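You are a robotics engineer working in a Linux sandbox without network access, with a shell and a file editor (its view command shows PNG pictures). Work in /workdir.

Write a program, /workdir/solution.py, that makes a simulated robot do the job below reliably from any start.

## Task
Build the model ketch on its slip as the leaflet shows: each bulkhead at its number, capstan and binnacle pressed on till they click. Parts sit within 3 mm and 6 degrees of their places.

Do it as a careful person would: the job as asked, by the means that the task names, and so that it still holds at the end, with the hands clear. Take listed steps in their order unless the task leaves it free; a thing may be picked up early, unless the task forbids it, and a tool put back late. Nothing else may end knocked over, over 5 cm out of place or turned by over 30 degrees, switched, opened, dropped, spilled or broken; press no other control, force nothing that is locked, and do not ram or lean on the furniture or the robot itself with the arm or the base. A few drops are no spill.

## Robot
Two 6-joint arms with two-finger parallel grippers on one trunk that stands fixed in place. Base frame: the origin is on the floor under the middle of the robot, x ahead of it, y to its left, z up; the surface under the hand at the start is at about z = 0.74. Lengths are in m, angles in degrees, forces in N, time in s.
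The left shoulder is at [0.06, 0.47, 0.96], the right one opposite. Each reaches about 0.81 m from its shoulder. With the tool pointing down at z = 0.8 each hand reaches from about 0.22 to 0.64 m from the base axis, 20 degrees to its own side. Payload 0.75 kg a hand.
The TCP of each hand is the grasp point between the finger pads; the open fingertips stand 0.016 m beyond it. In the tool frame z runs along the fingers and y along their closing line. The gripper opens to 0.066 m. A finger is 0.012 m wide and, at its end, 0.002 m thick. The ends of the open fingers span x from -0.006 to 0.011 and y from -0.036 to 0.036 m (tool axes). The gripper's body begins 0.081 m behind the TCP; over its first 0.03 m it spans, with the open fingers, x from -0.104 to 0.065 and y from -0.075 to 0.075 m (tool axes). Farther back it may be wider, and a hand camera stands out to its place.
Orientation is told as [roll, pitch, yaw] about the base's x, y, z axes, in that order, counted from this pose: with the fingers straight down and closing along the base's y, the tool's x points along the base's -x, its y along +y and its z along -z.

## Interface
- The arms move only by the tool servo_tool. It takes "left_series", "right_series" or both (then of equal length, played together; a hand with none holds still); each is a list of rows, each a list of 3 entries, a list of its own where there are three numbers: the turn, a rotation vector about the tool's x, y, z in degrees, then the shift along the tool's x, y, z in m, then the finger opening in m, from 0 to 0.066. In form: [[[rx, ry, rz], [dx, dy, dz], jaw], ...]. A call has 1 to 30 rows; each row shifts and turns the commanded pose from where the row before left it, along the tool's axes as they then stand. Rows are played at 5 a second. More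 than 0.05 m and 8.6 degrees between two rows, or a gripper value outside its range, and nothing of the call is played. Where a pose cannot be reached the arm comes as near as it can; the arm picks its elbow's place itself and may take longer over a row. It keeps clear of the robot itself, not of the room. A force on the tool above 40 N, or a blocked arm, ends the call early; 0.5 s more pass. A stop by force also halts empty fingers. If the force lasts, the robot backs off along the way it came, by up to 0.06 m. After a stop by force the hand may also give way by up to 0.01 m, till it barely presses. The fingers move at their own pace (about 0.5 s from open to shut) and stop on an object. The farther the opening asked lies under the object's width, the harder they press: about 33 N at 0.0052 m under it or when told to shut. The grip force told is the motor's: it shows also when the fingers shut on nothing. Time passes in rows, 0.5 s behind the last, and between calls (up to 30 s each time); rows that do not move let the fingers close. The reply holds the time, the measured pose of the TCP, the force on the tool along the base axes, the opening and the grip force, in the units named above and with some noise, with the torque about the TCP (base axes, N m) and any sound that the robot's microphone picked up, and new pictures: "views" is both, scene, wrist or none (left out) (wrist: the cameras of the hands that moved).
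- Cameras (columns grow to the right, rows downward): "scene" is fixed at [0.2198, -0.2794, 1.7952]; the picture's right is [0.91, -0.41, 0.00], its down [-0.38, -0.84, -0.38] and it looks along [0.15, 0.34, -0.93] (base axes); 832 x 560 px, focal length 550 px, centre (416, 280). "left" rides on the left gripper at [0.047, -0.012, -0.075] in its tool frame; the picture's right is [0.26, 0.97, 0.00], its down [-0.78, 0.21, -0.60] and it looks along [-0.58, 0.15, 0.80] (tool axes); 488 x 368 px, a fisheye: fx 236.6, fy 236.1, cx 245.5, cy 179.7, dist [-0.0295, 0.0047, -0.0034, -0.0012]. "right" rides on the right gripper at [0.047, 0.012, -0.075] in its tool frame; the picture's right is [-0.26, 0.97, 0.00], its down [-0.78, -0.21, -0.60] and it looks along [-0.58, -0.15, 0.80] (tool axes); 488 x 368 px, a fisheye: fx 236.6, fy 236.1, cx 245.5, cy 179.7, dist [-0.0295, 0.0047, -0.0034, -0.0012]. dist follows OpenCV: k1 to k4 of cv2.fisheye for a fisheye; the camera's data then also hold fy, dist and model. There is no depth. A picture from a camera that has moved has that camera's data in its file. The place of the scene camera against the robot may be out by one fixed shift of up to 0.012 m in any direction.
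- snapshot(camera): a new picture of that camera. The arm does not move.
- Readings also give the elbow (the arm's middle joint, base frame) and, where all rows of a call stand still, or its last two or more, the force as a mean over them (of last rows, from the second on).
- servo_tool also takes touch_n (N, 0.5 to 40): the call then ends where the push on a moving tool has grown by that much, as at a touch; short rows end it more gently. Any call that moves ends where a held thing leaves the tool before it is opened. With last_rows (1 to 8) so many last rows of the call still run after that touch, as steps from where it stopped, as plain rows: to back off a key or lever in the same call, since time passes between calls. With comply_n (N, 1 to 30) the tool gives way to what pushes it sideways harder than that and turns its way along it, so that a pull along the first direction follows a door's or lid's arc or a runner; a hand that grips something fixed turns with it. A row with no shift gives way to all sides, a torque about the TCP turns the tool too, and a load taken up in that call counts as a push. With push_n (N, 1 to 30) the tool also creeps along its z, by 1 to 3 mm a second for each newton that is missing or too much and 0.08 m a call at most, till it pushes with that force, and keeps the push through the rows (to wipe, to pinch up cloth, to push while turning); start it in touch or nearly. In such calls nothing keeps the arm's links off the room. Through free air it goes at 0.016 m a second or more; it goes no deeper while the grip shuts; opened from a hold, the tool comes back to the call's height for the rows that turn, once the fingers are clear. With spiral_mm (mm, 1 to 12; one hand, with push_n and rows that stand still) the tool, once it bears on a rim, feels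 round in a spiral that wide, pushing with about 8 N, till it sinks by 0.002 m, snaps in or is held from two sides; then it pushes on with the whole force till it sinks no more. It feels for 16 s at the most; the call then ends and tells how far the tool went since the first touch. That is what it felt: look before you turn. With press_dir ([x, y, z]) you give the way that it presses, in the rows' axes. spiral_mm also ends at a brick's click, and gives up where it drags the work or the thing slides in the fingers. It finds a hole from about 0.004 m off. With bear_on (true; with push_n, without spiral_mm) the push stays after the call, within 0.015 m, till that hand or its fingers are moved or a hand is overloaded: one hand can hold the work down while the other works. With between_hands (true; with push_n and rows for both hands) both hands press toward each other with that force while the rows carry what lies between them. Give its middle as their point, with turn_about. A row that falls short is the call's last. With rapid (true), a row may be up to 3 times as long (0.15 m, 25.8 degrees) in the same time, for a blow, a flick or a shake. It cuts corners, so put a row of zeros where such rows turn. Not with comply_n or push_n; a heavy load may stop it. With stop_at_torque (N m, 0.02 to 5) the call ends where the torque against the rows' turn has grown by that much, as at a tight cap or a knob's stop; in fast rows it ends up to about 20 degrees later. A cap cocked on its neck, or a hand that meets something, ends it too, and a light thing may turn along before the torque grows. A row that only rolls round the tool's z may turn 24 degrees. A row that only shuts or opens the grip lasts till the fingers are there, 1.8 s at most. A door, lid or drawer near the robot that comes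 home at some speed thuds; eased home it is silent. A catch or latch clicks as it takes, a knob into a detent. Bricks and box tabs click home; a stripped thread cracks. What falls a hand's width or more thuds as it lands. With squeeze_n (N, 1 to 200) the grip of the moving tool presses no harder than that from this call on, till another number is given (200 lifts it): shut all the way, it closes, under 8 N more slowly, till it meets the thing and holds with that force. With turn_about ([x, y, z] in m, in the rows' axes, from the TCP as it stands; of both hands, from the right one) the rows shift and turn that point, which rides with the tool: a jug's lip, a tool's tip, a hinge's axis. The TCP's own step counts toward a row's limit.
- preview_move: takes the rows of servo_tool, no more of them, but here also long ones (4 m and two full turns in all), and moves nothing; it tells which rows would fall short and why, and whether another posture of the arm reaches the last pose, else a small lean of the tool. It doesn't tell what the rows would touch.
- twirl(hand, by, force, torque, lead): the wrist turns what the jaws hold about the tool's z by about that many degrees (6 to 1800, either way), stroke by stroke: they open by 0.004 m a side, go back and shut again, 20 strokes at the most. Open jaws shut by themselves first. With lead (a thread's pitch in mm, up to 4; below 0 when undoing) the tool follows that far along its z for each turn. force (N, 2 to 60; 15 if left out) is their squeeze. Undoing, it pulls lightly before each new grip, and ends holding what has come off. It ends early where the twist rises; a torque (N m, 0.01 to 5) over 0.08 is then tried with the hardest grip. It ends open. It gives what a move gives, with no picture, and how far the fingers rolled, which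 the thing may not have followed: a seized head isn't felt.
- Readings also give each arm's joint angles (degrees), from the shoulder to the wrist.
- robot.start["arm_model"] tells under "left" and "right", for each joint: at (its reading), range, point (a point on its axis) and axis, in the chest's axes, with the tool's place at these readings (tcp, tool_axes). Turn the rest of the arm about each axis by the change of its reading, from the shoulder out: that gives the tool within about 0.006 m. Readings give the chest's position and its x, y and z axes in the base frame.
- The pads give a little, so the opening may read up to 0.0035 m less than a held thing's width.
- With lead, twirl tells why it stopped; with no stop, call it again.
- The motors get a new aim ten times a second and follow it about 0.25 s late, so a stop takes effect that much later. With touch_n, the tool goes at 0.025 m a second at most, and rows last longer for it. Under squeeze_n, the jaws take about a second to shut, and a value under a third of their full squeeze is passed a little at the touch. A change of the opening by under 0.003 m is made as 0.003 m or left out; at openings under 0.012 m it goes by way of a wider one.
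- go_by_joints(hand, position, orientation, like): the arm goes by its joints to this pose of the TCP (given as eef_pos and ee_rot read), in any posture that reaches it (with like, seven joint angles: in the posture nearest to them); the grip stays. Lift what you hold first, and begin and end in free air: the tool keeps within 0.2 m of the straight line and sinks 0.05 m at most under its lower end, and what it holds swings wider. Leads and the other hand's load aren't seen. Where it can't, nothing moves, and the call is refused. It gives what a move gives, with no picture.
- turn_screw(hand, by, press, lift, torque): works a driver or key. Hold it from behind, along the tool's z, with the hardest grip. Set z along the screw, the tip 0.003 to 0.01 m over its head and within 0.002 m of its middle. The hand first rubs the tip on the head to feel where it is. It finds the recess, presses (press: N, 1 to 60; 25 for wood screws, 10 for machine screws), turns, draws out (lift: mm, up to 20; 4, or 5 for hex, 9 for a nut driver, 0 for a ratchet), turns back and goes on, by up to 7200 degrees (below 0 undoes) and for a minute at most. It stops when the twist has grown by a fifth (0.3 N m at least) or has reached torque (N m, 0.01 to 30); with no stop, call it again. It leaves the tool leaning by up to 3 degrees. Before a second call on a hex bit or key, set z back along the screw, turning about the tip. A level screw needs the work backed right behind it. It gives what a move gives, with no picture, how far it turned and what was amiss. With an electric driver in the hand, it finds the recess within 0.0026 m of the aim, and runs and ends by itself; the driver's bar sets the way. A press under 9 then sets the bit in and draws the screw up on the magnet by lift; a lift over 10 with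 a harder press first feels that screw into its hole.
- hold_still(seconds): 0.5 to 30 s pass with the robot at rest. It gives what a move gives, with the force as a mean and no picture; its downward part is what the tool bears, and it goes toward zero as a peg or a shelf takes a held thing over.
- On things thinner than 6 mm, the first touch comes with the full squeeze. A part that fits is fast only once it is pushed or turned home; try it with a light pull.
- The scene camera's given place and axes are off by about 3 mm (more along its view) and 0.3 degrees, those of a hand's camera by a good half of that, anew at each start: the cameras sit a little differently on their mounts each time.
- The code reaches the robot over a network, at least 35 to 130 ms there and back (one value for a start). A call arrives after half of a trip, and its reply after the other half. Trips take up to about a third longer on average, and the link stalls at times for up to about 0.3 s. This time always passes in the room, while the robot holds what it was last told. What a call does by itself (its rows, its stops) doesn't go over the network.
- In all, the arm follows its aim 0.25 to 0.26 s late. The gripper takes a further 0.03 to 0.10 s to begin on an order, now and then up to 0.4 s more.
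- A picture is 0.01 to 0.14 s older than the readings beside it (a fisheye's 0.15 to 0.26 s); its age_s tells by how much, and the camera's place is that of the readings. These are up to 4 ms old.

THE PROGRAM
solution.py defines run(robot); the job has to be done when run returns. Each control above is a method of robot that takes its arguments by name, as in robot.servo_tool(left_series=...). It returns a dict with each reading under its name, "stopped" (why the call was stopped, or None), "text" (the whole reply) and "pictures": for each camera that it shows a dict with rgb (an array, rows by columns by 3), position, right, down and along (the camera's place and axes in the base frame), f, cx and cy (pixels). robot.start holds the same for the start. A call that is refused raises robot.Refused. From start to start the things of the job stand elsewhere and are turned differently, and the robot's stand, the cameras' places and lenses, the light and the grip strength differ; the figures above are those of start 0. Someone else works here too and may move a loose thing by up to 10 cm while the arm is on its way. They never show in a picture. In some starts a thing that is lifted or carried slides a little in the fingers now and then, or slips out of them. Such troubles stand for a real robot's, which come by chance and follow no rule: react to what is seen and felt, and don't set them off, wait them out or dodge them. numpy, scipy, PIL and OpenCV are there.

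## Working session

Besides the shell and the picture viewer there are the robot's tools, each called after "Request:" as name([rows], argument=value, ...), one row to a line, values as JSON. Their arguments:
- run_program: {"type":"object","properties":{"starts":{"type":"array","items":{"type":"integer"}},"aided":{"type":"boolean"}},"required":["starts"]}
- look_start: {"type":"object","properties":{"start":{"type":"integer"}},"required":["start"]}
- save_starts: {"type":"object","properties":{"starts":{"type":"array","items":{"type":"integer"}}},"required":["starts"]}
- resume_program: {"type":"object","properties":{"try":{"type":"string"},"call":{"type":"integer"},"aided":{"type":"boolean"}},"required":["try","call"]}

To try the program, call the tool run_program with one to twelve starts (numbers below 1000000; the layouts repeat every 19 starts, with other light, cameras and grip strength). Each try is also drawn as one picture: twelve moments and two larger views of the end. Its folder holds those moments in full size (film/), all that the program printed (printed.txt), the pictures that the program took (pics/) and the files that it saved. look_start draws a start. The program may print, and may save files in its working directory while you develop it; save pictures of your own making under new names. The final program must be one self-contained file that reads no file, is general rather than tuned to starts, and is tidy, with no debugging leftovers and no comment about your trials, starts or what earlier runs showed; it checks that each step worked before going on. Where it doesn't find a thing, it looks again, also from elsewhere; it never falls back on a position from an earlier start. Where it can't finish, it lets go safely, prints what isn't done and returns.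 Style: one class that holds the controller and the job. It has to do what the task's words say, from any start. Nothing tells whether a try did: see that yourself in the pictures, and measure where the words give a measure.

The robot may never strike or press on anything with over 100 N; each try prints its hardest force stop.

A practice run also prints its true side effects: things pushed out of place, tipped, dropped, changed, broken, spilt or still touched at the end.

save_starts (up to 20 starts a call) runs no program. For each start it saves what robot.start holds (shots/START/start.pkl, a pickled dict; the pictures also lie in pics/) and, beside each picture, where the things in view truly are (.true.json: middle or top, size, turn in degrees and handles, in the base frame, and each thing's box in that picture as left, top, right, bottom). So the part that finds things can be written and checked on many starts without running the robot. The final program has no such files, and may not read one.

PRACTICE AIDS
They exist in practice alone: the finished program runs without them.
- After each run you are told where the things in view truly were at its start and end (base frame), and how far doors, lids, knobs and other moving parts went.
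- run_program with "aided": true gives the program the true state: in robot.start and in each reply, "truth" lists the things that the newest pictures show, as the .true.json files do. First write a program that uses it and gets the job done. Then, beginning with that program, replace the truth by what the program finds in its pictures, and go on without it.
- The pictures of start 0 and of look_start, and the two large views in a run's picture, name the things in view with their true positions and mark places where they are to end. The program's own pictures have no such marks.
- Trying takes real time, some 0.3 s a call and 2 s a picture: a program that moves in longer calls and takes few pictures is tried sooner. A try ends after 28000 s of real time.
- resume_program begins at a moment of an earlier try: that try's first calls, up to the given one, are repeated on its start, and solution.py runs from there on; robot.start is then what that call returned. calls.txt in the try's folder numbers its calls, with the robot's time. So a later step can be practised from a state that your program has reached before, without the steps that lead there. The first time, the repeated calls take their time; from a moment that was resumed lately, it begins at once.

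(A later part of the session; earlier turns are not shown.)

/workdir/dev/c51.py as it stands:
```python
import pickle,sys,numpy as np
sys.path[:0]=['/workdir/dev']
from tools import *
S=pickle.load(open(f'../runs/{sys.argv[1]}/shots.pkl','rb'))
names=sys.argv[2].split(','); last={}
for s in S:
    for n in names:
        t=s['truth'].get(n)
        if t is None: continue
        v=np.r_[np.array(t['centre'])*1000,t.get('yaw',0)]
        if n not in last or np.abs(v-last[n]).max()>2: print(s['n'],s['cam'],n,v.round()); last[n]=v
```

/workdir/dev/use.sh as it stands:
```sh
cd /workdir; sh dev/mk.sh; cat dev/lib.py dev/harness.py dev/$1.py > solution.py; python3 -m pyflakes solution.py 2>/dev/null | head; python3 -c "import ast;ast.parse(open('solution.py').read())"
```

```bash
cd /workdir && for s in 304 285 323 361 380 399 266; do echo "== $s"; sed -n '/SURVEY/,$p' runs/050_start$s/log.txt | grep -E "TROUBLE|HELD|put_down right dinghy|found|plan_pick dinghy -> \[\[|Error" | cut -c1-110; done
```

```text
== 304
[61] TROUBLE RuntimeError('no free way for the right arm')
[101] plan_pick dinghy -> [[right 1 66 (0.000 0.000 0.000 y0 t0)] 2.23] 1.0s
[111] HELD True 45.60
[112] put_down right dinghy (0.400 -0.040 0.743 y-90 t0)
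[132] found dinghy (0.403 -0.039 0.741 y-90 t1) [1.5 5.2 1.3] 3s
[146] HELD True 23.40
== 285
[52] TROUBLE RuntimeError('no free way for the right arm')
[91] plan_pick dinghy -> [[right 1 54 (0.000 0.000 0.000 y0 t0)] 2.02] 1.0s
[101] HELD True 45.90
[102] put_down right dinghy (0.400 -0.040 0.744 y-90 t0)
[123] found dinghy (0.402 -0.042 0.740 y-90 t2) [0.8 5.2 0.4] 3s
[136] HELD True 23.50
== 323
[47] TROUBLE RuntimeError('no free way for the right arm')
[83] plan_pick dinghy -> [[right 1 66 (0.000 0.000 0.000 y0 t0)] 2.20] 1.0s
[94] HELD True 45.60
[95] put_down right dinghy (0.400 -0.040 0.742 y-90 t0)
[115] found dinghy (0.403 -0.039 0.741 y-92 t3) [1.3 4.5 0.6] 3s
[127] HELD True 23.50
== 361
[46] TROUBLE RuntimeError('no free way for the right arm')
[82] plan_pick dinghy -> [[right 0 66 (0.000 0.000 0.000 y0 t0)] 2.21] 1.0s
[93] HELD True 45.80
[94] put_down right dinghy (0.370 0.040 0.747 y0 t0)
[115] found dinghy (0.372 0.044 0.740 y178 t0) [ 0.4  5.1 -0.2] 3s
[129] HELD True 23.40
== 380
[78] plan_pick dinghy -> [[right 1 66 (0.000 0.000 0.000 y0 t0)] 2.31] 1.2s
[89] HELD True 45.60
[90] put_down right dinghy (0.370 0.040 0.743 y0 t0)
[110] found dinghy (0.371 0.044 0.741 y-1 t2) [-1.4  5.3  1.1] 3s
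[123] HELD True 23.50
== 399
[48] TROUBLE RuntimeError('no free way for the right arm')
[83] plan_pick dinghy -> [[right 1 66 (0.000 0.000 0.000 y0 t0)] 2.24] 1.0s
[94] HELD True 45.80
[95] put_down right dinghy (0.400 -0.040 0.742 y-90 t0)
[115] found dinghy (0.403 -0.039 0.741 y-90 t1) [1.1 4.6 1.3] 3s
[128] HELD True 23.40
== 266
[49] TROUBLE RuntimeError('no free way for the right arm')
[85] plan_pick dinghy -> [[right 1 66 (0.000 0.000 0.000 y0 t0)] 2.29] 1.0s
[97] HELD True 45.70
[98] put_down right dinghy (0.400 -0.040 0.745 y-90 t0)
[118] found dinghy (0.402 -0.038 0.741 y-89 t3) [1.1 4.7 1.2] 3s
[130] HELD True 23.50
```

```bash
cd /workdir/dev && python3 c51.py 050_start304 binnacle; python3 c51.py 047_start304 binnacle | head -3; cd ..; sh dev/use.sh m5; python3 dev/lint.py | head
```

```text
5 scene binnacle [ 485. -292.  764.  -90.]
31 right binnacle [ 436. -277.  764.  -87.]
5 scene binnacle [ 485. -292.  764.  -90.]
577 left binnacle [318. 198. 891. -97.]
586 left binnacle [320. 203. 862. -97.]
unused def __init__
unused arg raised self
unused arg tool_for self
unused def build
kw once borderMode
kw once rcond
kw once endpoint
kw once divide
kw once invalid
kw once indexing
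```

Request:
run_program(starts=[399,381,382,383,384,385,386,387,388], aided=true)

```text
start 399: the program ran to its end; ended at 1581 s after 958 calls; force stops 0; side effects: none; picture: runs/051_start399/film.png
truly, at the start (base frame, m): keel building slip middle [0.552, 0.097, 0.791], turned -87.0 degrees; bulkhead middle [0.426, 0.439, 0.773], turned -2.0 degrees; bulkhead middle [0.558, 0.435, 0.773], turned -2.0 degrees; bulkhead middle [0.338, 0.442, 0.773], turned -2.0 degrees; bulkhead middle [0.602, 0.433, 0.773], turned -2.0 degrees; bulkhead middle [0.47, 0.438, 0.773], turned -2.0 degrees; bulkhead middle [0.382, 0.44, 0.773], turned -2.0 degrees; bulkhead middle [0.514, 0.436, 0.773], turned -2.0 degrees; ship deck middle [0.453, -0.192, 0.76], turned 0.0 degrees; ship cabin middle [0.274, -0.288, 0.758], turned -47.0 degrees; dinghy middle [0.629, -0.266, 0.753], turned -90.0 degrees; short mast middle [0.54, -0.308, 0.816], turned -90.0 degrees; tall mast middle [0.59, -0.308, 0.841], turned -90.0 degrees; capstan middle [0.437, -0.324, 0.761], turned -90.0 degrees; binnacle middle [0.485, -0.292, 0.764], turned -90.0 degrees; ship fittings board middle [0.455, -0.24, 0.755], turned -90.0 degrees
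truly, at the end (base frame, m): keel building slip middle [0.53, 0.094, 0.791], turned -96.0 degrees; bulkhead middle [0.518, -0.023, 0.801], turned -96.0 degrees; bulkhead middle [0.522, 0.019, 0.801], turned 84.0 degrees; bulkhead middle [0.527, 0.061, 0.801], turned -96.0 degrees; bulkhead middle [0.531, 0.102, 0.801], turned 84.0 degrees; bulkhead middle [0.535, 0.144, 0.801], turned 84.0 degrees; bulkhead middle [0.544, 0.228, 0.801], turned -96.0 degrees; ship deck middle [0.53, 0.095, 0.838], turned -96.0 degrees; ship cabin middle [0.533, 0.13, 0.843], turned -96.0 degrees; dinghy middle [0.528, 0.074, 0.851], turned -96.0 degrees; short mast middle [0.537, 0.165, 0.864], turned 16.0 degrees; tall mast middle [0.524, 0.04, 0.889], turned -53.0 degrees; capstan middle [0.52, -0.002, 0.843], turned 152.0 degrees; binnacle middle [0.542, 0.207, 0.846], turned -118.0 degrees; bulkhead board middle [0.474, 0.437, 0.75], turned -92.0 degrees; ship fittings board middle [0.455, -0.241, 0.755], turned -90.0 degrees

start 381: the program ran to its end; ended at 1357 s after 833 calls; force stops 0; side effects: none; picture: runs/051_start381/film.png
truly, at the start (base frame, m): keel building slip middle [0.515, 0.043, 0.791], turned -96.0 degrees; bulkhead middle [0.424, 0.389, 0.773], turned 0.0 degrees; bulkhead middle [0.556, 0.388, 0.773], turned 0.0 degrees; bulkhead middle [0.336, 0.39, 0.773], turned 0.0 degrees; bulkhead middle [0.6, 0.388, 0.773], turned 0.0 degrees; bulkhead middle [0.468, 0.389, 0.773], turned 0.0 degrees; bulkhead middle [0.38, 0.39, 0.773], turned 0.0 degrees; bulkhead middle [0.512, 0.388, 0.773], turned 0.0 degrees; ship deck middle [0.46, -0.235, 0.76], turned 2.0 degrees; ship cabin middle [0.302, -0.358, 0.761], turned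 -25.0 degrees; dinghy middle [0.446, -0.352, 0.756], turned 64.0 degrees; short mast middle [0.551, -0.348, 0.816], turned -88.0 degrees; tall mast middle [0.601, -0.347, 0.841], turned -88.0 degrees; capstan middle [0.499, -0.365, 0.761], turned -122.0 degrees; ship fittings board middle [0.464, -0.282, 0.755], turned -88.0 degrees; bulkhead board middle [0.468, 0.389, 0.75], turned -90.0 degrees
truly, at the end (base frame, m): keel building slip middle [0.496, 0.065, 0.791], turned -94.0 degrees; bulkhead middle [0.488, -0.052, 0.801], turned -94.0 degrees; bulkhead middle [0.491, -0.01, 0.801], turned 88.0 degrees; bulkhead middle [0.493, 0.032, 0.801], turned -91.0 degrees; bulkhead middle [0.496, 0.074, 0.801], turned 87.0 degrees; bulkhead middle [0.499, 0.115, 0.801], turned 86.0 degrees; bulkhead middle [0.504, 0.199, 0.801], turned -97.0 degrees; ship deck middle [0.496, 0.066, 0.838], turned -94.0 degrees; ship cabin middle [0.498, 0.101, 0.843], turned -94.0 degrees; dinghy middle [0.494, 0.045, 0.851], turned -94.0 degrees; short mast middle [0.501, 0.136, 0.864], turned -76.0 degrees; tall mast middle [0.492, 0.011, 0.889], turned -53.0 degrees; capstan middle [0.489, -0.031, 0.843], turned 62.0 degrees; binnacle middle [0.503, 0.178, 0.846], turned -130.0 degrees; bulkhead board middle [0.472, 0.389, 0.75], turned -91.0 degrees; ship fittings board middle [0.463, -0.282, 0.755], turned -89.0 degrees

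start 382: the program ran to its end; ended at 1578 s after 915 calls; force stops 0; side effects: none; picture: runs/051_start382/film.png
truly, at the start (base frame, m): keel building slip middle [0.475, 0.065, 0.791], turned 102.0 degrees; bulkhead middle [0.41, 0.365, 0.773], turned -2.0 degrees; bulkhead middle [0.542, 0.36, 0.773], turned -2.0 degrees; bulkhead middle [0.322, 0.369, 0.773], turned -2.0 degrees; bulkhead middle [0.585, 0.358, 0.773], turned -2.0 degrees; bulkhead middle [0.454, 0.364, 0.773], turned -2.0 degrees; bulkhead middle [0.366, 0.367, 0.773], turned -2.0 degrees; bulkhead middle [0.498, 0.362, 0.773], turned -2.0 degrees; ship deck middle [0.453, -0.242, 0.76], turned 0.0 degrees; ship cabin middle [0.385, -0.372, 0.761], turned -160.0 degrees; dinghy middle [0.31, -0.41, 0.753], turned -167.0 degrees; short mast middle [0.54, -0.358, 0.816], turned -90.0 degrees; tall mast middle [0.59, -0.358, 0.841], turned -90.0 degrees; capstan middle [0.452, -0.433, 0.751], turned -5.0 degrees; binnacle middle [0.516, -0.413, 0.749], turned -15.0 degrees; bulkhead board middle [0.454, 0.364, 0.75], turned -92.0 degrees
truly, at the end (base frame, m): keel building slip middle [0.467, 0.076, 0.791], turned 93.0 degrees; bulkhead middle [0.462, 0.193, 0.801], turned -87.0 degrees; bulkhead middle [0.466, 0.109, 0.801], turned -88.0 degrees; bulkhead middle [0.468, 0.067, 0.801], turned 94.0 degrees; bulkhead middle [0.469, 0.025, 0.801], turned -86.0 degrees; bulkhead middle [0.471, -0.017, 0.801], turned -86.0 degrees; bulkhead middle [0.473, -0.059, 0.801], turned 92.0 degrees; ship deck middle [0.467, 0.074, 0.838], turned 92.0 degrees; ship cabin middle [0.469, 0.039, 0.843], turned -88.0 degrees; dinghy middle [0.466, 0.095, 0.851], turned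 93.0 degrees; short mast middle [0.471, 0.004, 0.864], turned -42.0 degrees; tall mast middle [0.465, 0.13, 0.889], turned -47.0 degrees; capstan middle [0.463, 0.172, 0.843], turned -81.0 degrees; binnacle middle [0.472, -0.038, 0.846], turned -63.0 degrees; bulkhead board middle [0.458, 0.364, 0.75], turned -93.0 degrees; ship fittings board middle [0.452, -0.289, 0.755], turned -90.0 degrees

start 383: the program ran to its end; ended at 1430 s after 900 calls; force stops 1, the hardest at 41 N; side effects: none; picture: runs/051_start383/film.png
truly, at the start (base frame, m): keel building slip middle [0.509, 0.045, 0.791], turned -88.0 degrees; bulkhead middle [0.427, 0.404, 0.773], turned -11.0 degrees; bulkhead middle [0.556, 0.379, 0.773], turned -11.0 degrees; bulkhead middle [0.34, 0.421, 0.773], turned -11.0 degrees; bulkhead middle [0.599, 0.37, 0.773], turned -11.0 degrees; bulkhead middle [0.47, 0.396, 0.773], turned -11.0 degrees; bulkhead middle [0.383, 0.413, 0.773], turned -11.0 degrees; bulkhead middle [0.513, 0.387, 0.773], turned -11.0 degrees; ship deck middle [0.457, -0.226, 0.76], turned 1.0 degrees; ship cabin middle [0.298, -0.379, 0.761], turned 43.0 degrees; dinghy middle [0.392, -0.341, 0.756], turned -89.0 degrees; short mast middle [0.545, -0.342, 0.816], turned -89.0 degrees; tall mast middle [0.595, -0.341, 0.841], turned -89.0 degrees; capstan middle [0.462, -0.412, 0.753], turned 167.0 degrees; binnacle middle [0.508, -0.415, 0.749], turned -86.0 degrees; bulkhead board middle [0.47, 0.396, 0.75], turned -101.0 degrees
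truly, at the end (base frame, m): keel building slip middle [0.504, 0.051, 0.791], turned -91.0 degrees; bulkhead middle [0.501, -0.066, 0.801], turned 89.0 degrees; bulkhead middle [0.502, -0.024, 0.801], turned -91.0 degrees; bulkhead middle [0.503, 0.018, 0.801], turned 88.0 degrees; bulkhead middle [0.504, 0.06, 0.801], turned -91.0 degrees; bulkhead middle [0.505, 0.102, 0.801], turned -91.0 degrees; bulkhead middle [0.506, 0.144, 0.801], turned -91.0 degrees; bulkhead middle [0.507, 0.186, 0.801], turned 89.0 degrees; ship deck middle [0.504, 0.053, 0.838], turned -91.0 degrees; ship cabin middle [0.505, 0.088, 0.843], turned -91.0 degrees; dinghy middle [0.503, 0.032, 0.851], turned 89.0 degrees; short mast middle [0.506, 0.123, 0.864], turned 44.0 degrees; tall mast middle [0.503, -0.003, 0.889], turned -76.0 degrees; capstan middle [0.502, -0.045, 0.843], turned 106.0 degrees; binnacle middle [0.507, 0.165, 0.846], turned -154.0 degrees; bulkhead board middle [0.463, 0.397, 0.75], turned -101.0 degrees

start 384: the program ran to its end; ended at 1454 s after 853 calls; force stops 0; side effects: none; picture: runs/051_start384/film.png
truly, at the start (base frame, m): keel building slip middle [0.561, 0.032, 0.791], turned -88.0 degrees; bulkhead middle [0.416, 0.413, 0.773], turned -4.0 degrees; bulkhead middle [0.547, 0.404, 0.773], turned -4.0 degrees; bulkhead middle [0.328, 0.42, 0.773], turned -4.0 degrees; bulkhead middle [0.591, 0.401, 0.773], turned -4.0 degrees; bulkhead middle [0.46, 0.41, 0.773], turned -4.0 degrees; bulkhead middle [0.372, 0.416, 0.773], turned -4.0 degrees; bulkhead middle [0.504, 0.407, 0.773], turned -4.0 degrees; ship deck middle [0.453, -0.242, 0.76], turned 0.0 degrees; ship cabin middle [0.274, -0.334, 0.758], turned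 80.0 degrees; dinghy middle [0.387, -0.356, 0.756], turned -90.0 degrees; short mast middle [0.54, -0.358, 0.816], turned -90.0 degrees; tall mast middle [0.59, -0.358, 0.841], turned -90.0 degrees; capstan middle [0.479, -0.372, 0.761], turned -132.0 degrees; binnacle middle [0.578, -0.414, 0.749], turned 141.0 degrees; ship fittings board middle [0.455, -0.29, 0.755], turned -90.0 degrees
truly, at the end (base frame, m): keel building slip middle [0.537, 0.031, 0.791], turned -82.0 degrees; bulkhead middle [0.542, -0.001, 0.801], turned -82.0 degrees; bulkhead middle [0.536, 0.04, 0.801], turned 98.0 degrees; bulkhead middle [0.53, 0.081, 0.801], turned -82.0 degrees; bulkhead middle [0.524, 0.123, 0.801], turned 98.0 degrees; bulkhead middle [0.518, 0.165, 0.801], turned -82.0 degrees; ship deck middle [0.537, 0.033, 0.838], turned -82.0 degrees; ship cabin middle [0.532, 0.067, 0.843], turned -82.0 degrees; dinghy middle [0.54, 0.012, 0.851], turned 98.0 degrees; short mast middle [0.527, 0.102, 0.864], turned 31.0 degrees; tall mast middle [0.545, -0.023, 0.889], turned -65.0 degrees; capstan middle [0.551, -0.064, 0.843], turned -67.0 degrees; binnacle middle [0.521, 0.144, 0.846], turned -78.0 degrees; bulkhead board middle [0.463, 0.41, 0.75], turned -94.0 degrees; ship fittings board middle [0.455, -0.29, 0.755], turned -90.0 degrees

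start 385: the program ran to its end; ended at 1540 s after 927 calls; force stops 0; side effects: none; picture: runs/051_start385/film.png
truly, at the start (base frame, m): keel building slip middle [0.614, 0.097, 0.791], turned -91.0 degrees; bulkhead middle [0.517, 0.43, 0.773], turned 7.0 degrees; bulkhead middle [0.648, 0.447, 0.773], turned 7.0 degrees; bulkhead middle [0.43, 0.418, 0.773], turned 7.0 degrees; bulkhead middle [0.691, 0.452, 0.773], turned 7.0 degrees; bulkhead middle [0.56, 0.435, 0.773], turned 7.0 degrees; bulkhead middle [0.473, 0.424, 0.773], turned 7.0 degrees; bulkhead middle [0.604, 0.441, 0.773], turned 7.0 degrees; ship deck middle [0.556, -0.186, 0.76], turned -1.0 degrees; ship cabin middle [0.377, -0.309, 0.758], turned 157.0 degrees; dinghy middle [0.487, -0.298, 0.756], turned -91.0 degrees; short mast middle [0.64, -0.304, 0.816], turned -91.0 degrees; tall mast middle [0.69, -0.305, 0.841], turned -91.0 degrees; capstan middle [0.557, -0.369, 0.751], turned 1.0 degrees; binnacle middle [0.608, -0.351, 0.753], turned -79.0 degrees; ship fittings board middle [0.557, -0.234, 0.755], turned -91.0 degrees
truly, at the end (base frame, m): keel building slip middle [0.605, 0.098, 0.791], turned -91.0 degrees; bulkhead middle [0.607, 0.233, 0.801], turned -91.0 degrees; ship deck middle [0.605, 0.1, 0.838], turned -91.0 degrees; ship cabin middle [0.606, 0.135, 0.843], turned 89.0 degrees; dinghy middle [0.605, 0.079, 0.851], turned -91.0 degrees; short mast middle [0.606, 0.17, 0.864], turned -27.0 degrees; tall mast middle [0.604, 0.045, 0.889], turned -46.0 degrees; capstan middle [0.603, 0.002, 0.843], turned 168.0 degrees; binnacle middle [0.607, 0.212, 0.846], turned -156.0 degrees; bulkhead board middle [0.558, 0.436, 0.75],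 turned -82.0 degrees

start 386: the program ran to its end; ended at 1322 s after 837 calls; force stops 0; side effects: none; picture: runs/051_start386/film.png
truly, at the start (base frame, m): keel building slip middle [0.499, 0.03, 0.791], turned -87.0 degrees; bulkhead middle [0.442, 0.375, 0.773], turned 0.0 degrees; bulkhead middle [0.574, 0.375, 0.773], turned 0.0 degrees; bulkhead middle [0.354, 0.375, 0.773], turned 0.0 degrees; bulkhead middle [0.618, 0.375, 0.773], turned 0.0 degrees; bulkhead middle [0.486, 0.375, 0.773], turned 0.0 degrees; bulkhead middle [0.398, 0.375, 0.773], turned 0.0 degrees; bulkhead middle [0.53, 0.375, 0.773], turned 0.0 degrees; ship deck middle [0.45, -0.248, 0.76], turned -1.0 degrees; ship cabin middle [0.277, -0.394, 0.759], turned -50.0 degrees; dinghy middle [0.382, -0.41, 0.755], turned -72.0 degrees; short mast middle [0.536, -0.365, 0.816], turned -91.0 degrees; tall mast middle [0.586, -0.366, 0.841], turned -91.0 degrees; capstan middle [0.433, -0.38, 0.761], turned -91.0 degrees; binnacle middle [0.605, -0.414, 0.753], turned -61.0 degrees; ship fittings board middle [0.452, -0.296, 0.755], turned -91.0 degrees
truly, at the end (base frame, m): keel building slip middle [0.501, 0.031, 0.791], turned -91.0 degrees; bulkhead middle [0.5, -0.086, 0.801], turned -91.0 degrees; bulkhead middle [0.5, -0.044, 0.801], turned 90.0 degrees; bulkhead middle [0.501, -0.002, 0.801], turned -89.0 degrees; bulkhead middle [0.501, 0.04, 0.801], turned 91.0 degrees; bulkhead middle [0.502, 0.082, 0.801], turned 90.0 degrees; bulkhead middle [0.502, 0.124, 0.801], turned 89.0 degrees; bulkhead middle [0.503, 0.166, 0.801], turned -91.0 degrees; ship deck middle [0.501, 0.033, 0.838], turned -91.0 degrees; ship cabin middle [0.501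, 0.068, 0.843], turned -90.0 degrees; dinghy middle [0.501, 0.012, 0.851], turned -90.0 degrees; short mast middle [0.502, 0.103, 0.864], turned -75.0 degrees; tall mast middle [0.5, -0.023, 0.889], turned -53.0 degrees; capstan middle [0.5, -0.065, 0.843], turned 128.0 degrees; binnacle middle [0.502, 0.145, 0.846], turned 175.0 degrees; bulkhead board middle [0.483, 0.376, 0.75], turned -90.0 degrees

start 387: the program ran to its end; ended at 1383 s after 842 calls; force stops 0; side effects: none; picture: runs/051_start387/film.png
truly, at the start (base frame, m): keel building slip middle [0.418, 0.085, 0.791], turned -89.0 degrees; bulkhead middle [0.375, 0.441, 0.773], turned 4.0 degrees; bulkhead middle [0.507, 0.45, 0.773], turned 4.0 degrees; bulkhead middle [0.287, 0.434, 0.773], turned 4.0 degrees; bulkhead middle [0.551, 0.453, 0.773], turned 4.0 degrees; bulkhead middle [0.419, 0.444, 0.773], turned 4.0 degrees; bulkhead middle [0.331, 0.437, 0.773], turned 4.0 degrees; bulkhead middle [0.463, 0.447, 0.773], turned 4.0 degrees; ship deck middle [0.408, -0.215, 0.76], turned -3.0 degrees; ship cabin middle [0.248, -0.35, 0.761], turned 36.0 degrees; dinghy middle [0.354, -0.297, 0.756], turned -179.0 degrees; short mast middle [0.488, -0.336, 0.816], turned -93.0 degrees; tall mast middle [0.538, -0.339, 0.841], turned -93.0 degrees; capstan middle [0.402, -0.297, 0.761], turned -93.0 degrees; binnacle middle [0.453, -0.331, 0.757], turned -89.0 degrees; ship fittings board middle [0.407, -0.263, 0.755], turned -93.0 degrees
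truly, at the end (base frame, m): keel building slip middle [0.438, 0.088, 0.791], turned -97.0 degrees; bulkhead middle [0.425, -0.028, 0.801], turned -94.0 degrees; bulkhead middle [0.43, 0.014, 0.801], turned 84.0 degrees; bulkhead middle [0.435, 0.056, 0.801], turned -97.0 degrees; bulkhead middle [0.439, 0.097, 0.801], turned 84.0 degrees; bulkhead middle [0.454, 0.222, 0.801], turned -96.0 degrees; ship deck middle [0.438, 0.09, 0.838], turned -96.0 degrees; ship cabin middle [0.442, 0.125, 0.843], turned -96.0 degrees; dinghy middle [0.436, 0.069, 0.851], turned 83.0 degrees; short mast middle [0.446, 0.16, 0.864], turned 39.0 degrees; tall mast middle [0.432, 0.035, 0.889], turned -81.0 degrees; capstan middle [0.428, -0.007, 0.843], turned 95.0 degrees; binnacle middle [0.451, 0.202, 0.846], turned -110.0 degrees; bulkhead board middle [0.421, 0.444, 0.75], turned -86.0 degrees; ship fittings board middle [0.407, -0.263, 0.755], turned -93.0 degrees; hut roof middle [0.518, -0.645, 0.772], turned -90.0 degrees

start 388: the program ran to its end; ended at 1503 s after 913 calls; force stops 0; side effects: none; picture: runs/051_start388/film.png
truly, at the start (base frame, m): keel building slip middle [0.462, 0.099, 0.791], turned -74.0 degrees; bulkhead middle [0.413, 0.443, 0.773], turned 5.0 degrees; bulkhead middle [0.544, 0.454, 0.773], turned 5.0 degrees; bulkhead middle [0.325, 0.436, 0.773], turned 5.0 degrees; bulkhead middle [0.588, 0.458, 0.773], turned 5.0 degrees; bulkhead middle [0.457, 0.447, 0.773], turned 5.0 degrees; bulkhead middle [0.369, 0.439, 0.773], turned 5.0 degrees; bulkhead middle [0.501, 0.45, 0.773], turned 5.0 degrees; ship deck middle [0.453, -0.192, 0.76], turned 0.0 degrees; ship cabin middle [0.305, -0.354, 0.76],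 turned -22.0 degrees; dinghy middle [0.38, -0.294, 0.756], turned 93.0 degrees; tall mast middle [0.59, -0.308, 0.841], turned -90.0 degrees; capstan middle [0.411, -0.38, 0.751], turned 12.0 degrees; binnacle middle [0.475, -0.363, 0.752], turned -70.0 degrees; ship fittings board middle [0.455, -0.24, 0.755], turned -90.0 degrees; bulkhead board middle [0.457, 0.447, 0.75], turned -85.0 degrees
truly, at the end (base frame, m): keel building slip middle [0.454, 0.099, 0.791], turned -82.0 degrees; bulkhead middle [0.471, -0.017, 0.801], turned -82.0 degrees; bulkhead middle [0.465, 0.025, 0.801], turned 98.0 degrees; bulkhead middle [0.459, 0.066, 0.801], turned -82.0 degrees; bulkhead middle [0.453, 0.108, 0.801], turned -82.0 degrees; bulkhead middle [0.435, 0.232, 0.801], turned 98.0 degrees; ship deck middle [0.454, 0.101, 0.838], turned -82.0 degrees; ship cabin middle [0.449, 0.135, 0.843], turned -82.0 degrees; dinghy middle [0.457, 0.08, 0.851], turned -82.0 degrees; short mast middle [0.444, 0.17, 0.864], turned 53.0 degrees; tall mast middle [0.462, 0.045, 0.889], turned -43.0 degrees; capstan middle [0.468, 0.004, 0.843], turned 28.0 degrees; binnacle middle [0.438, 0.212, 0.846], turned -63.0 degrees; bulkhead board middle [0.463, 0.447, 0.75], turned -85.0 degrees; ship fittings board middle [0.455, -0.24, 0.755], turned -90.0 degrees
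```

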